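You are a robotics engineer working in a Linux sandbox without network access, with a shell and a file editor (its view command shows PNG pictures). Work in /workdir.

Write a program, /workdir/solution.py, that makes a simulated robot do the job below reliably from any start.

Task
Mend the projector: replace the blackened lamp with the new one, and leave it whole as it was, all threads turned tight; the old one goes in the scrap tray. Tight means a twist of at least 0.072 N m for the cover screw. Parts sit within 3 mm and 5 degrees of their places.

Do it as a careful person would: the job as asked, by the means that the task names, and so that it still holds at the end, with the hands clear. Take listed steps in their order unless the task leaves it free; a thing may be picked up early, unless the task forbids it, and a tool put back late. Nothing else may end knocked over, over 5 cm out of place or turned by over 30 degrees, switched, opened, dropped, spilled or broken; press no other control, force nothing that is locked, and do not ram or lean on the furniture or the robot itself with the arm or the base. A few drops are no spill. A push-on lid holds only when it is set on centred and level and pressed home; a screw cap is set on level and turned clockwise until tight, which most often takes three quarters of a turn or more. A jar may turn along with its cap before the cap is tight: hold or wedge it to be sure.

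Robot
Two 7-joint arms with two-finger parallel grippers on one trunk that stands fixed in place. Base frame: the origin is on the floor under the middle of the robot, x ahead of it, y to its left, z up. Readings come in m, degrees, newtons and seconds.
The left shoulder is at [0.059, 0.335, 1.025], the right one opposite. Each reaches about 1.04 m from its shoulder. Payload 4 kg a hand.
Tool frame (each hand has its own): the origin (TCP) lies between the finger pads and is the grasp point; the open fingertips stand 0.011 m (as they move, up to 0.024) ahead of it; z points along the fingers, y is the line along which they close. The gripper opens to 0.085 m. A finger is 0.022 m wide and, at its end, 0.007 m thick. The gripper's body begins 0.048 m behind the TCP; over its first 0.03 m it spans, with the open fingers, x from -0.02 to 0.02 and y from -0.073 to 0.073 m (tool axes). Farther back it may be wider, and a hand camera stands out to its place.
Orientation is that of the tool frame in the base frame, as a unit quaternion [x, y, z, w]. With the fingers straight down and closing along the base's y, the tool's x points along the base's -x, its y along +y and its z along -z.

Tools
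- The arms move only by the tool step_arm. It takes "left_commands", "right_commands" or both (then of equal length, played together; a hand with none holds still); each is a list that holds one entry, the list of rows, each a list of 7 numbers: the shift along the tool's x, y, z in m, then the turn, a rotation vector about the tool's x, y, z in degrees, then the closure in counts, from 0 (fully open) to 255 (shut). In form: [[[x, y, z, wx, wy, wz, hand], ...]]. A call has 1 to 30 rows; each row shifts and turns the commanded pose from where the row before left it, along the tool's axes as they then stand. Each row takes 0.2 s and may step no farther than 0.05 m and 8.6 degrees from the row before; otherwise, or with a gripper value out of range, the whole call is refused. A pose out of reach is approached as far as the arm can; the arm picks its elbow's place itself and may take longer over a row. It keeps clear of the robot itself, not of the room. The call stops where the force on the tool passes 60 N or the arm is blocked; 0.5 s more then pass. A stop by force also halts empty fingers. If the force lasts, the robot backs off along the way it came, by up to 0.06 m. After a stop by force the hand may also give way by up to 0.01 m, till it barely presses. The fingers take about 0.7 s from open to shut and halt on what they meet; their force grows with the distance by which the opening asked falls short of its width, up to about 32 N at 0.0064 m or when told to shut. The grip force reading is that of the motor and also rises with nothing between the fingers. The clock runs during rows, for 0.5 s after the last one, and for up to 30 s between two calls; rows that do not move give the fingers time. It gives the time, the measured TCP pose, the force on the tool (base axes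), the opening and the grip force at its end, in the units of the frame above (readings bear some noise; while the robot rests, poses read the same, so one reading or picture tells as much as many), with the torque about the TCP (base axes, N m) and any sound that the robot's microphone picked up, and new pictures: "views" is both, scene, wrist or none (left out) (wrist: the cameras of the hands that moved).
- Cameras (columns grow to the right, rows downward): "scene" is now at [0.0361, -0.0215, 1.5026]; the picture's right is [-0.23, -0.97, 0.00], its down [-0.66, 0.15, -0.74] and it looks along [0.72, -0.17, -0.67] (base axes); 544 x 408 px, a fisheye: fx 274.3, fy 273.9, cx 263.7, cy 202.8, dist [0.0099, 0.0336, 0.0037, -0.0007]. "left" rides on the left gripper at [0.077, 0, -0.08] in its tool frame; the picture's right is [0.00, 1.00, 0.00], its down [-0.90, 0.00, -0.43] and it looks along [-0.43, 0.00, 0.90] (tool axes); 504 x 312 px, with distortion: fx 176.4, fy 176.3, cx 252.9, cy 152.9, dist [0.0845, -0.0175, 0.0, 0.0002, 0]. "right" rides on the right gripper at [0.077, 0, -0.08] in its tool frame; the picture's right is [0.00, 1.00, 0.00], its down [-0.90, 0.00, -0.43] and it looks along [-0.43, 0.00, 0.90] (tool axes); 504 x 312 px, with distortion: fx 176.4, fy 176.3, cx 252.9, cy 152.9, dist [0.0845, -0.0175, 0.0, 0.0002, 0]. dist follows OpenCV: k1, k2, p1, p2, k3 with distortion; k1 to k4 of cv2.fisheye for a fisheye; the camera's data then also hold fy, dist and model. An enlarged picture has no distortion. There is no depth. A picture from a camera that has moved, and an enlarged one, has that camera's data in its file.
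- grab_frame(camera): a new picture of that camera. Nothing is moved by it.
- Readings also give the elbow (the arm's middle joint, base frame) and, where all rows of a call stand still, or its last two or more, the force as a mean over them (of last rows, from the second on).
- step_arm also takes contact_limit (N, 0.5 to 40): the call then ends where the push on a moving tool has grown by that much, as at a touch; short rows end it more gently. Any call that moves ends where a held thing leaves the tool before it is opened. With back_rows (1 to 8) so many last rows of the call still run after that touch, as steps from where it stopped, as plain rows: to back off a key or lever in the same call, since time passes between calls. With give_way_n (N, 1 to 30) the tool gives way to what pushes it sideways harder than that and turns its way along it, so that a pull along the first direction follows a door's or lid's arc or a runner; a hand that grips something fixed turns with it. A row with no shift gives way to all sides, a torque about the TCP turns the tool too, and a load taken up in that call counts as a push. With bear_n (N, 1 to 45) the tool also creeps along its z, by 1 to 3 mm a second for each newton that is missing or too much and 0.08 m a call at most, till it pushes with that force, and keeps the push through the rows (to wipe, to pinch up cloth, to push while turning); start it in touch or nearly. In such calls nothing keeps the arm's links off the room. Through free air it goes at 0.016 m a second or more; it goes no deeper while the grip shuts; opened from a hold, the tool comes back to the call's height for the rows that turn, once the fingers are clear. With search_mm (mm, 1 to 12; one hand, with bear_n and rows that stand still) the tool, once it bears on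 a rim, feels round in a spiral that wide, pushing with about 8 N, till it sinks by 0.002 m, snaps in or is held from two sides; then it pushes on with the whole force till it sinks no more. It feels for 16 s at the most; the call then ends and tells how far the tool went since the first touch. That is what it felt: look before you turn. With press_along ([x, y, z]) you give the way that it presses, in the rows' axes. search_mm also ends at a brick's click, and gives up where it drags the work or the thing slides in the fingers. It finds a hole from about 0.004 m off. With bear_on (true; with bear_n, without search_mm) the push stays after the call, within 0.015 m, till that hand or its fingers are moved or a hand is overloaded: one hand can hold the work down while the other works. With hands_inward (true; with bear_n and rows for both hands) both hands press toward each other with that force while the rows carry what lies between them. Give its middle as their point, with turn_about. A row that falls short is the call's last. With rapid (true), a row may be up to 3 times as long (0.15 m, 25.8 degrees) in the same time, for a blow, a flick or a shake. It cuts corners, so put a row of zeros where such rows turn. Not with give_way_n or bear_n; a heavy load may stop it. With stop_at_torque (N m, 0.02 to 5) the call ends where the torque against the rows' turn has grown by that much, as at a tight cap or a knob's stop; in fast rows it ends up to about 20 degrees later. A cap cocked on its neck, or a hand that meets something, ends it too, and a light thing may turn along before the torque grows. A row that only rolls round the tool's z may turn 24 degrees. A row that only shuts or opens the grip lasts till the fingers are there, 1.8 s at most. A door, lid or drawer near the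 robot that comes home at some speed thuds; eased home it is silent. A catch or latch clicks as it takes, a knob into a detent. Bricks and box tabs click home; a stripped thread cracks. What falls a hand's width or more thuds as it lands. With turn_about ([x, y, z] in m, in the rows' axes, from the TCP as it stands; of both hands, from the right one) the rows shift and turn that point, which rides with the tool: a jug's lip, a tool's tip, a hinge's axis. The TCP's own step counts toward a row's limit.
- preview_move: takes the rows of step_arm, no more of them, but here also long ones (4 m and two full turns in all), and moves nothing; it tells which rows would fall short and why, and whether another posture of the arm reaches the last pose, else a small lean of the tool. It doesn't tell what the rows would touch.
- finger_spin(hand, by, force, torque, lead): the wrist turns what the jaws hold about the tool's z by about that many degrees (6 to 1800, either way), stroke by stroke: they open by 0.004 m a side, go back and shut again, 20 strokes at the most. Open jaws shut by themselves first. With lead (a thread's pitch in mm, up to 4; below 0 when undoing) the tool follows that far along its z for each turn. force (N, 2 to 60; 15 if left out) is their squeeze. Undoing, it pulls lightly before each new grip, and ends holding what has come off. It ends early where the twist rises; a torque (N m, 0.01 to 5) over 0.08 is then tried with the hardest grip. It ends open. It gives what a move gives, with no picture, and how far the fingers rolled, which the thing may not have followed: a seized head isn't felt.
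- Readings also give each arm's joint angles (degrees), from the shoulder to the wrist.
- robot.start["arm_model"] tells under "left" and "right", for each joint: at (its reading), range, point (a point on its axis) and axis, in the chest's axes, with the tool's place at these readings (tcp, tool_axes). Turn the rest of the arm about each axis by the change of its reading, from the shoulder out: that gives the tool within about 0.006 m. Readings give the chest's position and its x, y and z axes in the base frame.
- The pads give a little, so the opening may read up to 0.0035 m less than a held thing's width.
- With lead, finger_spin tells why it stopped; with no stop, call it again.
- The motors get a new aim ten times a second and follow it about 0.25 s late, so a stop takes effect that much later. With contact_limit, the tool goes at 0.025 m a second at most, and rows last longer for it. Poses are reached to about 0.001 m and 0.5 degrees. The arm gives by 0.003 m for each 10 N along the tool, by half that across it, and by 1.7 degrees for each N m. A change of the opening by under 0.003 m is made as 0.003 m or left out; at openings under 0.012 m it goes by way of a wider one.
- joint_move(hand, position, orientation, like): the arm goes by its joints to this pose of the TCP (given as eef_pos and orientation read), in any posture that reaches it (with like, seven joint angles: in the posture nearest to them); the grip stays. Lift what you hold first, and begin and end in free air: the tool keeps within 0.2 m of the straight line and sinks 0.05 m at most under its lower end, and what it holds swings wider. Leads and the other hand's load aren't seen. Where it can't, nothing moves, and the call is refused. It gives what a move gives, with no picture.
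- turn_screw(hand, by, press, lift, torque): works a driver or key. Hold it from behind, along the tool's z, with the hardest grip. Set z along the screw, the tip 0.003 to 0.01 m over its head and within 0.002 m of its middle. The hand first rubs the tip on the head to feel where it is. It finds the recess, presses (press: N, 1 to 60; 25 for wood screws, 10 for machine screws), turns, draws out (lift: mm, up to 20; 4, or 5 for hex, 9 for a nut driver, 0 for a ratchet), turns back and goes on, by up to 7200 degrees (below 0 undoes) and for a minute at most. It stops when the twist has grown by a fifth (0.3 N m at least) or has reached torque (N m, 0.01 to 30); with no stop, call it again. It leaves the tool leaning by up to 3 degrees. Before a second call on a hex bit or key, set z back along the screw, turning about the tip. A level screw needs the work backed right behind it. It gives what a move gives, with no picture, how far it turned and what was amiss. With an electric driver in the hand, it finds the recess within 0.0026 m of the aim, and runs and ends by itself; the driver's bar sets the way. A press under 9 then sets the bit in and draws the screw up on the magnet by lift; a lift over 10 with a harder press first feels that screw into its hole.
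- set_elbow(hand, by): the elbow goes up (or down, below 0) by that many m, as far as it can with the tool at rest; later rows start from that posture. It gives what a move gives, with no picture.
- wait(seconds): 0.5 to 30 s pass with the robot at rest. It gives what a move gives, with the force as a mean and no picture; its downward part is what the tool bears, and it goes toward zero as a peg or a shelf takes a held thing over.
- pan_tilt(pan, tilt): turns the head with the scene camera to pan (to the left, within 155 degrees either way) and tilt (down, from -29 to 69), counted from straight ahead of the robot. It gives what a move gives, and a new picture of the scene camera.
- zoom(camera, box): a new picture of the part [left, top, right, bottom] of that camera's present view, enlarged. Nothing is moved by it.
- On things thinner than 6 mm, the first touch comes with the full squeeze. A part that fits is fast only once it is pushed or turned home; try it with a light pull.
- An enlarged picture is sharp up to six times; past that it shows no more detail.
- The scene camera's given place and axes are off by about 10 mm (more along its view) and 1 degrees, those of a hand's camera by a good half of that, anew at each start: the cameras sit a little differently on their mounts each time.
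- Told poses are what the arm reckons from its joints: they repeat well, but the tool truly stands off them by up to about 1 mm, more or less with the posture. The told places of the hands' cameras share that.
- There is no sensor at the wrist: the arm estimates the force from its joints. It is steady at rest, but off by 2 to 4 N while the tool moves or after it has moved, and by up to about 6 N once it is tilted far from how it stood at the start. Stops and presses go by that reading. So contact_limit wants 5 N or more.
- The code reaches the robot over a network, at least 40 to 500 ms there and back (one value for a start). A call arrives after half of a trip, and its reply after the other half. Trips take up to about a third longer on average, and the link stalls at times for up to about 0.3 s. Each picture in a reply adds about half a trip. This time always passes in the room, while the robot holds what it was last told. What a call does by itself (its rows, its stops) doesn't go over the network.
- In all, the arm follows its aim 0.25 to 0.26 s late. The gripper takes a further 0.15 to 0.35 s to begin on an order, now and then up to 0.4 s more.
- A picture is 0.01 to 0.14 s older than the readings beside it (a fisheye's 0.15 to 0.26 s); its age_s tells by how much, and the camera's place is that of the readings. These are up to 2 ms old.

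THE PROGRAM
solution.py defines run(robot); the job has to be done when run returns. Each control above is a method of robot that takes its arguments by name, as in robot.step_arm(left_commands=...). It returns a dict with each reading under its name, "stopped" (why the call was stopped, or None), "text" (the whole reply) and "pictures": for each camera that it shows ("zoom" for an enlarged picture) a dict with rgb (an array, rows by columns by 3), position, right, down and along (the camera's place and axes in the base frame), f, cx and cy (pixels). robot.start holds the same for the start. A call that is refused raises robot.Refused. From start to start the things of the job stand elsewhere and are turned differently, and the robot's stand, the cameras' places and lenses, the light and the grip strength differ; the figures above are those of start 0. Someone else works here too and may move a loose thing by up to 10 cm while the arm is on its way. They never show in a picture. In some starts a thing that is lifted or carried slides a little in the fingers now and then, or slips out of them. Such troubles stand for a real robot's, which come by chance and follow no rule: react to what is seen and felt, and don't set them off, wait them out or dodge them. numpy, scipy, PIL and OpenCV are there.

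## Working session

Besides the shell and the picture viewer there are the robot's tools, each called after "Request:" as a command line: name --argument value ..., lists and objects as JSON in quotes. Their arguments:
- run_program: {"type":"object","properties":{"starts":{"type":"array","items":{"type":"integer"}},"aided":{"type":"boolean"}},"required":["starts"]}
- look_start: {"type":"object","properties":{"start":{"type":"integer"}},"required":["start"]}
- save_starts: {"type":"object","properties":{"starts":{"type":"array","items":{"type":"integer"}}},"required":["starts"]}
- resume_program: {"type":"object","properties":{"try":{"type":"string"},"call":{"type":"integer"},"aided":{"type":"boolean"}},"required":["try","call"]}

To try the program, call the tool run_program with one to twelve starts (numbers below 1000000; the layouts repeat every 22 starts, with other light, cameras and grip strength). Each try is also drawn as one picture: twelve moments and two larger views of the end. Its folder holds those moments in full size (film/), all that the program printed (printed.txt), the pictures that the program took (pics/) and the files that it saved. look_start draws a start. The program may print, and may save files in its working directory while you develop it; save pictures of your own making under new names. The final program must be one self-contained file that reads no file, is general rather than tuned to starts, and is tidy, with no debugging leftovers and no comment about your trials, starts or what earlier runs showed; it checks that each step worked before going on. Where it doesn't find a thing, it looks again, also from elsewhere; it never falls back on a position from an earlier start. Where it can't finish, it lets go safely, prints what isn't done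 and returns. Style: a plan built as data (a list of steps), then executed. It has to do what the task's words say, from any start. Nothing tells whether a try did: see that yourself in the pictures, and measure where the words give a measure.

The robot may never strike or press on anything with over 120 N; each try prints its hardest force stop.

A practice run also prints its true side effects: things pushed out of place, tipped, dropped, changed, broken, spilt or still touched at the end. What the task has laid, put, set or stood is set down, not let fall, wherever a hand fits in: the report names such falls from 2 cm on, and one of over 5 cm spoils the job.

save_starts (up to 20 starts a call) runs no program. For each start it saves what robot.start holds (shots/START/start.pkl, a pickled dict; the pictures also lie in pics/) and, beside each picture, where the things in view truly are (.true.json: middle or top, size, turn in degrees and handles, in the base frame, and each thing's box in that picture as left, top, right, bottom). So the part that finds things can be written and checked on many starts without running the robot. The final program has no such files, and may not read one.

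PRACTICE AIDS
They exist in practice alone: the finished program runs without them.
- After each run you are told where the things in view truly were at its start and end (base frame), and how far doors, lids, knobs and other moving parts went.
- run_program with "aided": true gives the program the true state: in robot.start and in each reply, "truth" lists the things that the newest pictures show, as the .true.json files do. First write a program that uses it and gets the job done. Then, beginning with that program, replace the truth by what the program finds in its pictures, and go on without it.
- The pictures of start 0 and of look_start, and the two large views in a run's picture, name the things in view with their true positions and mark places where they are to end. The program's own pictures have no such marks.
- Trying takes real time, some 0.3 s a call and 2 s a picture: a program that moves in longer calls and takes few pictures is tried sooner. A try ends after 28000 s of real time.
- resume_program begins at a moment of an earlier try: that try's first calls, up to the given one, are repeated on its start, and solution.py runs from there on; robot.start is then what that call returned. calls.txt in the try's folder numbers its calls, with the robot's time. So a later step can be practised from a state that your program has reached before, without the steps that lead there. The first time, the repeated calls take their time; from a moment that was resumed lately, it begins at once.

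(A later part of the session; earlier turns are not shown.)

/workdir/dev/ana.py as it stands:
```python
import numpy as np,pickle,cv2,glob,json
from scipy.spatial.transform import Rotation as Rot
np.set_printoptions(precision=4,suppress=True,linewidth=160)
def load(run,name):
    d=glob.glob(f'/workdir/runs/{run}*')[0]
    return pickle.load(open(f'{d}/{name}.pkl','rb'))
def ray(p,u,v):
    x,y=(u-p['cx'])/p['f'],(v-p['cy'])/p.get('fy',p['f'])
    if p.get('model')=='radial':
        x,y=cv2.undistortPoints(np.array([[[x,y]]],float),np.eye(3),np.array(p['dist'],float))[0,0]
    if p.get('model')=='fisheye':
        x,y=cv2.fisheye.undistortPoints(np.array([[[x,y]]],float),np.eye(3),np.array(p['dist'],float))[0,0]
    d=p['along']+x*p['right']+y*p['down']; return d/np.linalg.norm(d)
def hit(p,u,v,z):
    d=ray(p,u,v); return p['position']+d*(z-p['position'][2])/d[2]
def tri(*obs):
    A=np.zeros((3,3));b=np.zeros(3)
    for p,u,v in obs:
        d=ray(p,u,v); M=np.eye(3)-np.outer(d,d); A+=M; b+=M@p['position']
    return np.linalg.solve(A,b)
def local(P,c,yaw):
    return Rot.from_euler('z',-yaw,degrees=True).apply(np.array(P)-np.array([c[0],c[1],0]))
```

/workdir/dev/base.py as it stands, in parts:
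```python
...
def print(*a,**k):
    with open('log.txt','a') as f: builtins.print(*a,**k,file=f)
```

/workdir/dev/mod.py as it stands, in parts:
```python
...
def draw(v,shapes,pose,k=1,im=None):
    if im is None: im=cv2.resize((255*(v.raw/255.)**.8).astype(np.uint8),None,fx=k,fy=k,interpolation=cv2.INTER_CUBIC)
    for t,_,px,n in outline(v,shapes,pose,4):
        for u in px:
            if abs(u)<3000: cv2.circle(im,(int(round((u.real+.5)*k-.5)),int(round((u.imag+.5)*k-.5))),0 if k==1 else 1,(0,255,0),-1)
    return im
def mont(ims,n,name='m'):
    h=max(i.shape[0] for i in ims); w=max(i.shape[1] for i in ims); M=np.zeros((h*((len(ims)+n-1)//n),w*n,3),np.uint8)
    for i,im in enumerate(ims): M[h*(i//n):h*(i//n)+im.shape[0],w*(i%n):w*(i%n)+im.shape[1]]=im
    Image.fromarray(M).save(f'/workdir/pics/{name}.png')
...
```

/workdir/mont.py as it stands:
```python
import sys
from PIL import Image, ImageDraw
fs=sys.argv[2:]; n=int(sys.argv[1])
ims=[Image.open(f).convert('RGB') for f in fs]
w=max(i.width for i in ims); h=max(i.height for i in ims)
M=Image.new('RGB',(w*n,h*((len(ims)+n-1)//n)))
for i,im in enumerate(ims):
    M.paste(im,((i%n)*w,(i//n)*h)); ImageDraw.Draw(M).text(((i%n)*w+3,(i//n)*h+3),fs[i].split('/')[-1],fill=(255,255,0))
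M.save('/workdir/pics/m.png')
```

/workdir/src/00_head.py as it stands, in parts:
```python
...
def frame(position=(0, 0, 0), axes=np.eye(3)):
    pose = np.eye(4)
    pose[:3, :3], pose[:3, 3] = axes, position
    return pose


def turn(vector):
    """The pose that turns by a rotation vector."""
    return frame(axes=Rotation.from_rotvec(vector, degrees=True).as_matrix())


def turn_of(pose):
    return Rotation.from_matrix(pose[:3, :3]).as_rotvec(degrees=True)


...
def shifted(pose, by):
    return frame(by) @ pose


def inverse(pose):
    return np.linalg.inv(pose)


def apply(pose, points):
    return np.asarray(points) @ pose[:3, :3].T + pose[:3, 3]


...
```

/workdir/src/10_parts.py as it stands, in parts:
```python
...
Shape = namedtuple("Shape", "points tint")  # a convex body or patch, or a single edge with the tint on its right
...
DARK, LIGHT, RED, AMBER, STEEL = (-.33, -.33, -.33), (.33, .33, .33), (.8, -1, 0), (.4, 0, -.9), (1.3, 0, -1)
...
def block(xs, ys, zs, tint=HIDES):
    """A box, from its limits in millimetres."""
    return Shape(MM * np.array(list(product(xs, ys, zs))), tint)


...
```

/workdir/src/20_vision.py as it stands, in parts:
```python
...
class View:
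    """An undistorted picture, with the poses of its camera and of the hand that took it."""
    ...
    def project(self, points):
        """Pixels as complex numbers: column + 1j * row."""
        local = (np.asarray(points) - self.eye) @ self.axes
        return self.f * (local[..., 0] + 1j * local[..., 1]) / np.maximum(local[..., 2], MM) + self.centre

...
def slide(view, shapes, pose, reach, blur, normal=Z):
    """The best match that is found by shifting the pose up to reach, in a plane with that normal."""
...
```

Request:
run_program --starts '[0,1,2,10,13,20]' --aided true

```text
start 0: the program ran to its end; ended at 12 s after 19 calls; force stops 0; side effects: none; picture: runs/028_start0/film.png
truly, at the start (base frame, m): projector middle [0.638, 0.055, 0.81], turned -82.0 degrees; lamp middle [0.787, -0.163, 0.776], turned 168.0 degrees; lamp cover middle [0.646, -0.004, 0.843], turned -82.0 degrees; cover screw middle [0.666, -0.038, 0.882], turned -82.0 degrees; cover screw middle [0.626, 0.03, 0.882], turned -82.0 degrees; scrap tray top [0.707, 0.282, 0.744], turned -72.0 degrees; scrap tray middle [0.707, 0.282, 0.752], turned -72.0 degrees; stubby screwdriver middle [0.673, -0.19, 0.764], turned -84.0 degrees; projector board middle [0.675, -0.25, 0.75], turned -84.0 degrees
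truly, at the end (base frame, m): projector middle [0.638, 0.055, 0.81], turned -82.0 degrees; lamp middle [0.787, -0.163, 0.776], turned 168.0 degrees; lamp cover middle [0.646, -0.004, 0.843], turned -82.0 degrees; cover screw middle [0.666, -0.038, 0.882], turned -82.0 degrees; cover screw middle [0.626, 0.03, 0.882], turned -82.0 degrees; scrap tray top [0.707, 0.282, 0.744], turned -72.0 degrees; stubby screwdriver middle [0.673, -0.19, 0.764], turned -84.0 degrees; projector board middle [0.675, -0.25, 0.75], turned -84.0 degrees

start 1: the program ran to its end; ended at 10 s after 19 calls; force stops 0; side effects: none; picture: runs/028_start1/film.png
truly, at the start (base frame, m): projector middle [0.535, 0.442, 0.81], turned -62.0 degrees; lamp middle [0.819, 0.433, 0.776], turned -78.0 degrees; lamp cover middle [0.562, 0.389, 0.843], turned -62.0 degrees; cover screw middle [0.532, 0.414, 0.882], turned -62.0 degrees; scrap tray top [0.437, 0.664, 0.744], turned -56.0 degrees; scrap tray middle [0.437, 0.664, 0.752], turned -56.0 degrees; stubby screwdriver middle [0.755, 0.325, 0.764], turned -50.0 degrees
truly, at the end (base frame, m): projector middle [0.535, 0.442, 0.81], turned -62.0 degrees; lamp middle [0.819, 0.433, 0.776], turned -78.0 degrees; lamp cover middle [0.562, 0.389, 0.843], turned -62.0 degrees; cover screw middle [0.532, 0.414, 0.882], turned -62.0 degrees; scrap tray top [0.437, 0.664, 0.744], turned -56.0 degrees

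start 2: the program ran to its end; ended at 14 s after 19 calls; force stops 0; side effects: none; picture: runs/028_start2/film.png
truly, at the start (base frame, m): projector middle [0.596, 0.149, 0.81], turned -76.0 degrees; lamp middle [0.843, -0.049, 0.752], turned -90.0 degrees; lamp cover middle [0.611, 0.091, 0.843], turned -76.0 degrees; cover screw middle [0.587, 0.123, 0.882], turned -76.0 degrees; scrap tray top [0.671, 0.38, 0.744], turned -122.0 degrees; scrap tray middle [0.671, 0.38, 0.752], turned -122.0 degrees
truly, at the end (base frame, m): projector middle [0.596, 0.149, 0.81], turned -76.0 degrees; lamp middle [0.843, -0.049, 0.752], turned -90.0 degrees; lamp cover middle [0.611, 0.091, 0.843], turned -76.0 degrees; cover screw middle [0.587, 0.123, 0.882], turned -76.0 degrees; scrap tray top [0.671, 0.38, 0.744], turned -122.0 degrees; stubby screwdriver middle [0.655, -0.109, 0.764], turned -89.0 degrees; projector board middle [0.651, -0.169, 0.75], turned -89.0 degrees; scrap tray middle [0.671, 0.38, 0.752], turned -122.0 degrees

start 10: the program ran to its end; ended at 10 s after 19 calls; force stops 0; side effects: none; picture: runs/028_start10/film.png
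truly, at the start (base frame, m): projector middle [0.523, 0.428, 0.81], turned -45.0 degrees; lamp middle [0.841, 0.478, 0.752], turned 145.0 degrees; lamp cover middle [0.565, 0.386, 0.843], turned -45.0 degrees; cover screw middle [0.601, 0.371, 0.882], turned -45.0 degrees; cover screw middle [0.529, 0.401, 0.882], turned -45.0 degrees; scrap tray top [0.48, 0.657, 0.744], turned -41.0 degrees; scrap tray middle [0.48, 0.657, 0.752], turned -41.0 degrees
truly, at the end (base frame, m): projector middle [0.523, 0.428, 0.81], turned -45.0 degrees; lamp middle [0.841, 0.478, 0.752], turned 145.0 degrees; lamp cover middle [0.565, 0.386, 0.843], turned -45.0 degrees; scrap tray top [0.48, 0.657, 0.744], turned -41.0 degrees

start 13: the program ran to its end; ended at 11 s after 19 calls; force stops 0; side effects: none; picture: runs/028_start13/film.png
truly, at the start (base frame, m): projector middle [0.701, 0.141, 0.81], turned -77.0 degrees; lamp middle [0.594, -0.044, 0.776], turned 70.0 degrees; lamp cover middle [0.714, 0.083, 0.843], turned -77.0 degrees; scrap tray top [0.724, 0.377, 0.744], turned -110.0 degrees; stubby screwdriver middle [0.655, -0.092, 0.764], turned -89.0 degrees; projector board middle [0.651, -0.152, 0.75], turned -89.0 degrees
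truly, at the end (base frame, m): projector middle [0.701, 0.141, 0.81], turned -77.0 degrees; lamp middle [0.594, -0.044, 0.776], turned 70.0 degrees; lamp cover middle [0.714, 0.083, 0.843], turned -77.0 degrees; cover screw middle [0.737, 0.051, 0.882], turned -77.0 degrees; scrap tray top [0.724, 0.377, 0.744], turned -110.0 degrees; stubby screwdriver middle [0.655, -0.092, 0.764], turned -89.0 degrees; projector board middle [0.651, -0.152, 0.75], turned -89.0 degrees

start 20: the program ran to its end; ended at 18 s after 19 calls; force stops 0; side effects: none; picture: runs/028_start20/film.png
truly, at the start (base frame, m): projector middle [0.693, -0.06, 0.81], turned -78.0 degrees; lamp middle [0.837, -0.314, 0.753], turned -97.0 degrees; lamp cover middle [0.705, -0.118, 0.843], turned -78.0 degrees; cover screw middle [0.683, -0.086, 0.882], turned -78.0 degrees; scrap tray top [0.676, 0.17, 0.744], turned -100.0 degrees; stubby screwdriver middle [0.672, -0.315, 0.764], turned -95.0 degrees; projector board middle [0.661, -0.374, 0.75], turned -95.0 degrees; scrap tray middle [0.676, 0.17, 0.752], turned -100.0 degrees
truly, at the end (base frame, m): projector middle [0.693, -0.06, 0.81], turned -78.0 degrees; lamp middle [0.837, -0.314, 0.753], turned -97.0 degrees; lamp cover middle [0.705, -0.118, 0.843], turned -78.0 degrees; cover screw middle [0.727, -0.151, 0.882], turned -78.0 degrees; scrap tray top [0.676, 0.17, 0.744], turned -100.0 degrees; stubby screwdriver middle [0.672, -0.315, 0.764], turned -95.0 degrees
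```

```bash
cd /workdir && cat runs/028_start0/log.txt runs/028_start13/log.txt | cut -c1-500; python3 mont.py 4 runs/028_start{0,1,2,10,13,20}/{left,right}_w.png
```

```text
left [-91.4, 34.5, -113.0, 101.6, 33.6, 65.1, 175.6] [0.0402, 0.5628, 1.3749]
right [-3.4, -1.7, -31.2, 101.0, 16.6, 57.7, 141.1] [0.0441, -0.335, 1.4451]
{'stopped': None, 'text': 'every row is in reach', 'every row is in reach': '', 'truth': [{'name': 'projector', 'centre': [0.638, 0.055, 0.81], 'size': [0.239, 0.12, 0.14], 'yaw': -82.0, 'tilt': 0, 'foot_top_z': [0.74, 0.88]}, {'name': 'lamp', 'centre': [0.787, -0.163, 0.776], 'size': [0.025, 0.025, 0.057], 'yaw': 168.0, 'tilt': 0, 'foot_top_z': [0.748, 0.805]}, {'name': 'lamp cover', 'centre': [0.646, -0.004, 0.843], 'size': [0.1, 0.054, 0.082], 'yaw': -82.0, 'tilt': 0, 'foot_top_z': [0.802, 0.
{'stopped': None, 'text': 'right hand would fall short: row 2, 3 (row 2: joint 6, 7 at its end (1 is at the shoulder); short by 0.001 m and 11.0 degrees; another posture of the arm reaches the last pose)', 'right hand would fall short': 'row 2, 3 (row 2: joint 6, 7 at its end (1 is at the shoulder); short by 0.001 m and 11.0 degrees; another posture of the arm reaches the last pose)', 'truth': [{'name': 'projector', 'centre': [0.638, 0.055, 0.81], 'size': [0.239, 0.12, 0.14], 'yaw': -82.0, 'tilt
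left [97.4, -49.4, 53.1, 104.6, 50.3, 80.1, 156.7] [0.1092, 0.6429, 1.302]
right [4.8, -1.7, -22.9, 101.0, 16.5, 57.8, 140.9] [0.0449, -0.3371, 1.4451]
{'stopped': None, 'text': 'every row is in reach', 'every row is in reach': '', 'truth': [{'name': 'projector', 'centre': [0.701, 0.141, 0.81], 'size': [0.239, 0.12, 0.14], 'yaw': -77.0, 'tilt': 0, 'foot_top_z': [0.74, 0.88]}, {'name': 'lamp', 'centre': [0.594, -0.044, 0.776], 'size': [0.025, 0.025, 0.057], 'yaw': 70.0, 'tilt': 0, 'foot_top_z': [0.748, 0.805]}, {'name': 'lamp cover', 'centre': [0.714, 0.083, 0.843], 'size': [0.1, 0.054, 0.082], 'yaw': -77.0, 'tilt': 0, 'foot_top_z': [0.802, 0.88
{'stopped': None, 'text': 'right hand would fall short: row 2, 3 (row 2: joint 6, 7 at its end (1 is at the shoulder); short by 0.002 m and 11.0 degrees; another posture of the arm reaches the last pose)', 'right hand would fall short': 'row 2, 3 (row 2: joint 6, 7 at its end (1 is at the shoulder); short by 0.002 m and 11.0 degrees; another posture of the arm reaches the last pose)', 'truth': [{'name': 'projector', 'centre': [0.701, 0.141, 0.81], 'size': [0.239, 0.12, 0.14], 'yaw': -77.0, 'tilt
```

View /workdir/pics/m.png

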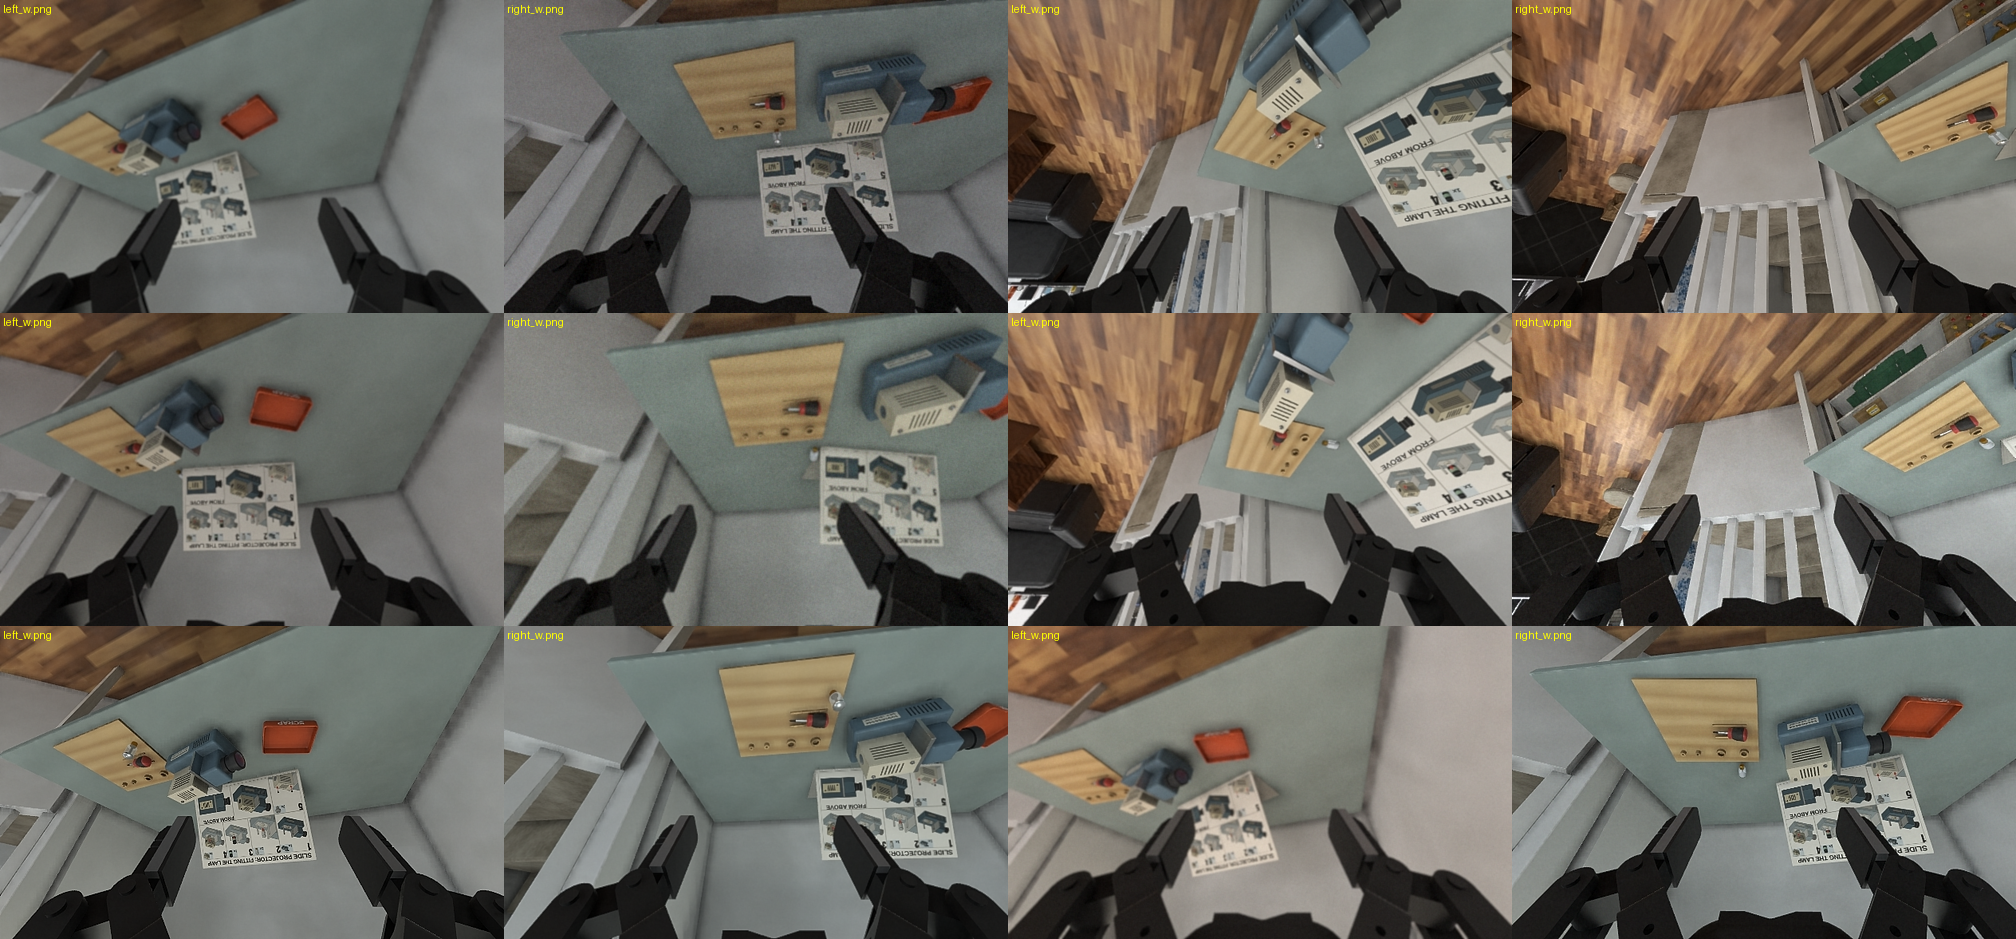

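```bash
cd /workdir && python3 - <<'E'
import re
s=open('src/10_parts.py').read()
s+='''

def edge(start, end):
    """A single edge with the dark side on its right, from its ends in millimetres."""
    return Shape(MM * np.array([start, end]), DARK)


def both_fingers(edges):
    return edges + [Shape(shape.points[::-1] * [1, -1, 1], shape.tint) for shape in edges]


# The open fingers as their own camera sees them, in the tool frame.
FINGER_RIMS = both_fingers([
    edge((9.56, -49.3, 9.38), (9.56, -43.7, 9.38)), edge((6, -42.5, 11), (-5, -42.5, 11)),
    edge((-10.91, -42.5, 3), (-10.91, -42.5, -24)), edge((-10.91, -43.5, -26.25), (-10.91, -46, -26.25)),
    edge((7, -55.77, -22), (7, -55.77, -11)), edge((7, -68.44, -33.77), (7, -62.34, -31.56))])
FINGER_SEAMS = both_fingers([
    edge((10.91, -43.95, -23), (10.91, -43.95, 4)), edge((10.91, -48.9, -26.36), (10.91, -45.1, -26.36)),
    edge((10.91, -49.05, -8), (10.91, -49.05, -24))])
'''
open('src/10_parts.py','w').write(s)
E
cd dev && cat > t2.py <<'E'
from mod import *
import time
def PV(st,name,mount=None,local=False,run='028'):
    p,L=pickle.load(open(glob.glob(f'/workdir/runs/{run}_start{st}')[0]+f'/{name}.pkl','rb')); h=name.split('_')[0]
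    A=Rotation.from_matrix(np.stack([p['right'],p['down'],p['along']],1)).as_matrix()
    v=View(p,np.eye(4) if local else frame(L[h+'_eef_pos'],A@NOM[:3,:3].T),NOM if mount is None else mount); v.raw=p['rgb']; v.truth={t['name']:t for t in L['truth'] if 'centre' in t}; return v
def calib(vs):
    best=None; eye=NOM[:3,3]
    guesses=[shifted(np.eye(4),d*NOM[:3,2]) for d in np.arange(-.014,.0141,.004)]
    ms=[slide(vs[0],FINGER_RIMS,g,.012,2,NOM[:3,2]) for g in guesses]
    ms=sorted(ms,key=lambda m:-m.score)[:2]
    out=[]
    for m in ms:
        m=fit(vs[:1],FINGER_RIMS,m.pose,[.004]*3+[.5]*3,(8,5,3),eye)
        m=fit(vs[1:],FINGER_RIMS+FINGER_SEAMS,m.pose,[.004]*3+[.5]*3,(6,4,3,2,2),eye); out.append(m)
    m=max(out,key=lambda m:m.score)
    return inverse(m.pose)@NOM,m
if __name__=='__main__':
  ims=[];CAL={}
  for st in(0,1,2,10,13,20):
    for h in('left','right'):
        vs=[PV(st,h+n,local=True) for n in('_w','_f0','_f1')]; t=time.time()
        M,m=calib(vs); D=inverse(NOM)@M; CAL[st,h]=M
        print(st,h,(D[:3,3]*1000).round(1),turn_of(D).round(2),round(m.score,2),round(time.time()-t,2),vs[0].f,vs[1].f)
        ims.append(draw(vs[1],FINGER_RIMS+FINGER_SEAMS,m.pose))
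  D=inverse(NOM)@M0; print('ref',(D[:3,3]*1000).round(1),turn_of(D).round(2)); pickle.dump(CAL,open('cal028.pkl','wb'))
  mont(ims,4)
E
python3 t2.py
```

```text
0 left [ 1.6 -3.4  2.2] [-0.05  0.27  0.24] 0.97 0.15 185.7 358.1
0 right [-2.1  3.3  0.6] [-0.02  0.56 -0.65] 0.97 0.14 185.7 358.1
1 left [-1.  -5.8  7.1] [ 0.46  0.04 -0.03] 0.94 0.13 185.7 358.1
1 right [-6.2  0.  10.4] [ 0.53 -0.04 -0.8 ] 0.98 0.14 185.7 358.1
2 left [ 4.7 -2.1 -0.8] [-0.35  0.15 -0.74] 0.96 0.13 185.7 358.1
2 right [-5.5  1.6  5. ] [-0.03  0.05  0.74] 0.98 0.13 185.7 358.1
10 left [ -0.4   4.5 -10.3] [-0.35 -0.16  0.11] 0.95 0.14 185.7 358.1
10 right [-3.   6.2 -0.3] [ 0.14  0.75 -0.03] 0.96 0.14 185.7 358.1
13 left [-8.1  2.4  7.7] [-0.06 -0.07  0.1 ] 0.98 0.14 185.7 358.1
13 right [-4.8  0.9  1.8] [-0.44 -0.16  0.03] 0.98 0.14 185.7 358.1
20 left [-0.4  4.6 -1. ] [-0.22  0.05  0.19] 0.98 0.14 185.7 358.1
20 right [-1.5  7.   0.5] [ 0.41 -0.32 -0.14] 0.97 0.14 185.7 358.1
ref [-2.3  3.2  0.6] [-0.06  0.62 -0.67]
```

View /workdir/pics/m.png

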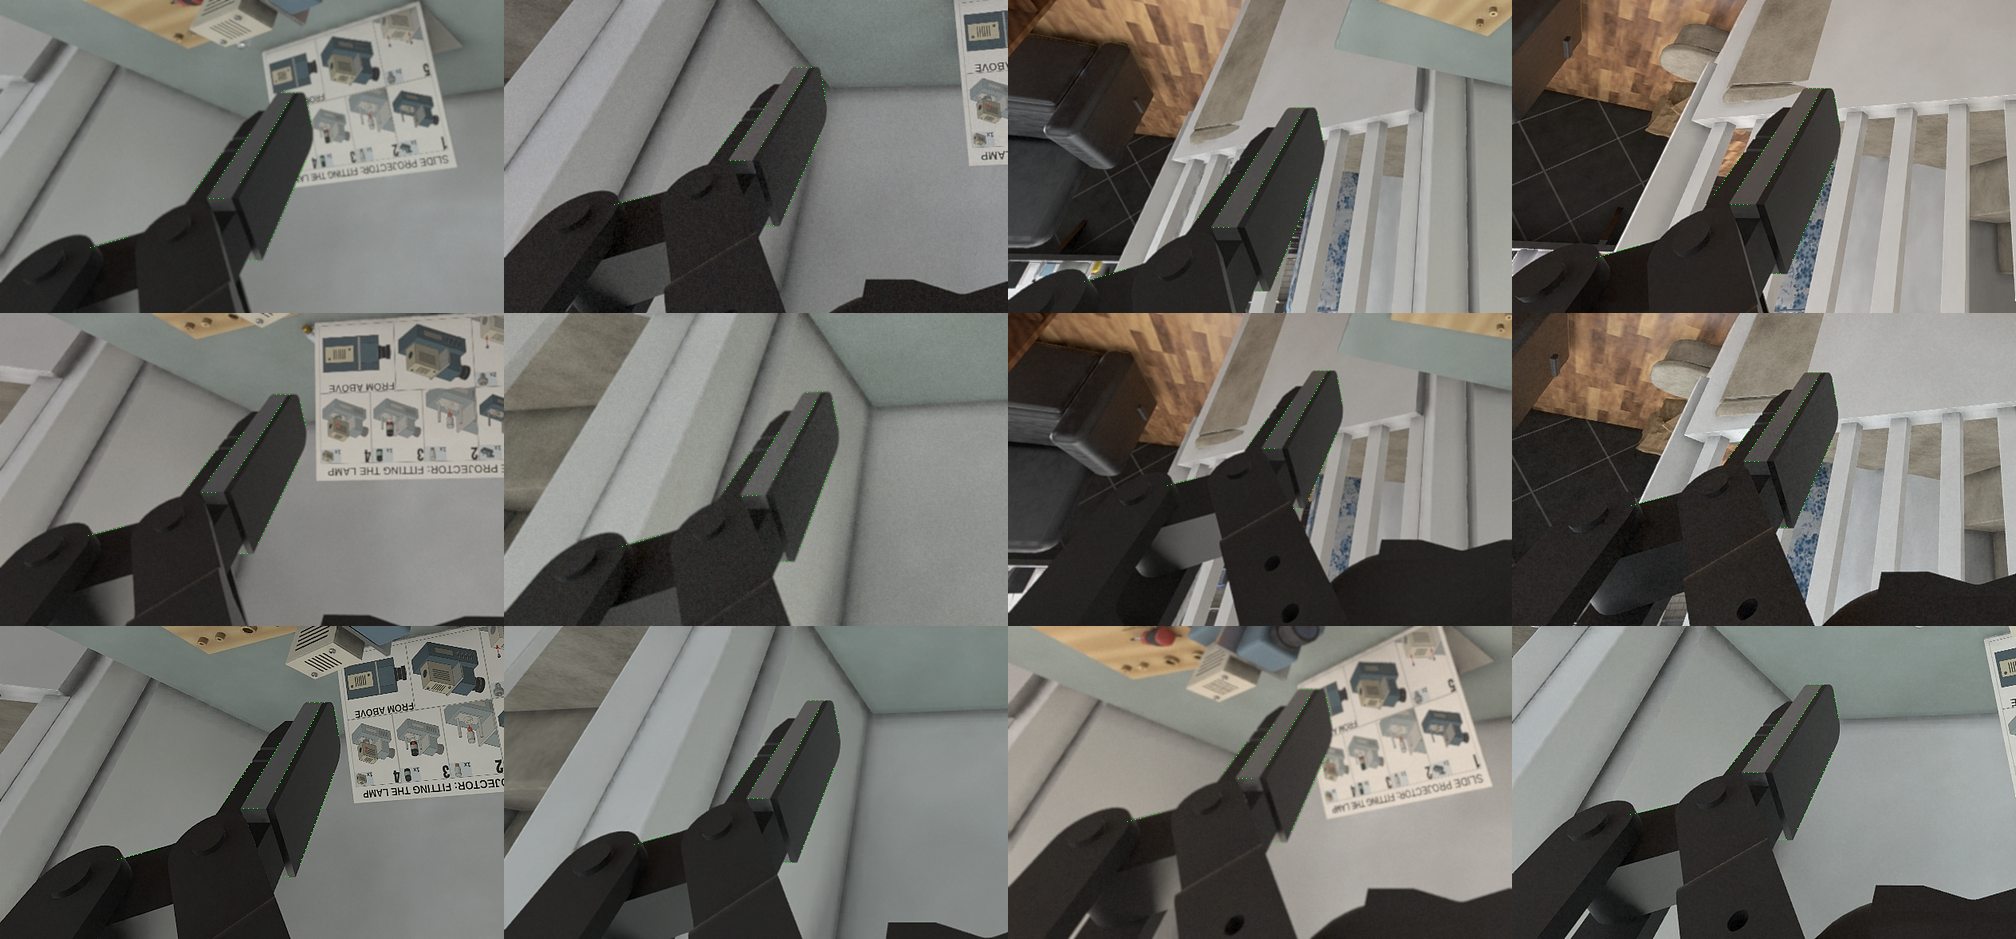

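```bash
cd /workdir/dev && cat > t3.py <<'E'
from t2 import *
CAL=pickle.load(open('cal028.pkl','rb'))
W=lambda st,n:PV(st,n,CAL[st,n.split('_')[0]])
l,r=W(2,'left_w'),W(2,'right_w')
for a,b in zip([(181,156),(294,149),(299,236),(184,238)],[(316,133),(436,139),(439,233),(317,232)]): print(tri((l,a),(r,b)))
l,r=W(13,'left_w'),W(13,'right_w')
for a,b in zip([(298,143),(316,228),(202,241)],[(440,138),(454,230),(318,233)]): print(tri((l,a),(r,b)))
ims=[cv2.resize(VW('027',n).raw,None,fx=2,fy=2,interpolation=cv2.INTER_CUBIC) for n in('p0','p1','p2')]+[cv2.resize(W(20,'right_q1').raw,None,fx=2,fy=2,interpolation=cv2.INTER_CUBIC)]
def boxes(v,bs,P,im):
    for b in bs:
        px=v.project(apply(P,b.points))*2+.5+.5j
        for i in range(8):
            for k in(1,2,4):
                if not i&k: cv2.line(im,(int(px[i].real),int(px[i].imag)),(int(px[i|k].real),int(px[i|k].imag)),(0,255,0),1)
P=frame([.646,-.004,.802])@turn([0,0,-82])
B=[block((-50,50),(-27,27),(0,81.5)),block((-135,60),(-60,60),(-58,0)),block((-66,-60),(-60,60),(0,78)),block((-125,-66),(-35,35),(0,72)),block((-179,-125),(-26,26),(12,64))]
for n,im in zip(('p0','p1','p2'),ims): boxes(VW('027',n),B,P,im)
boxes(W(20,'right_q1'),B,frame([.705,-.118,.802])@turn([0,0,-78]),ims[3])
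mont(ims,2)
E
python3 t3.py
```

```text
[ 0.815  -0.0322  0.7481]
[0.8984 0.3819 0.7508]
[1.053  0.3428 1.0093]
[ 0.9663 -0.0605  1.009 ]
[0.8788 0.3827 0.749 ]
[1.0282 0.3834 0.9973]
[ 1.0227 -0.0397  1.004 ]
```

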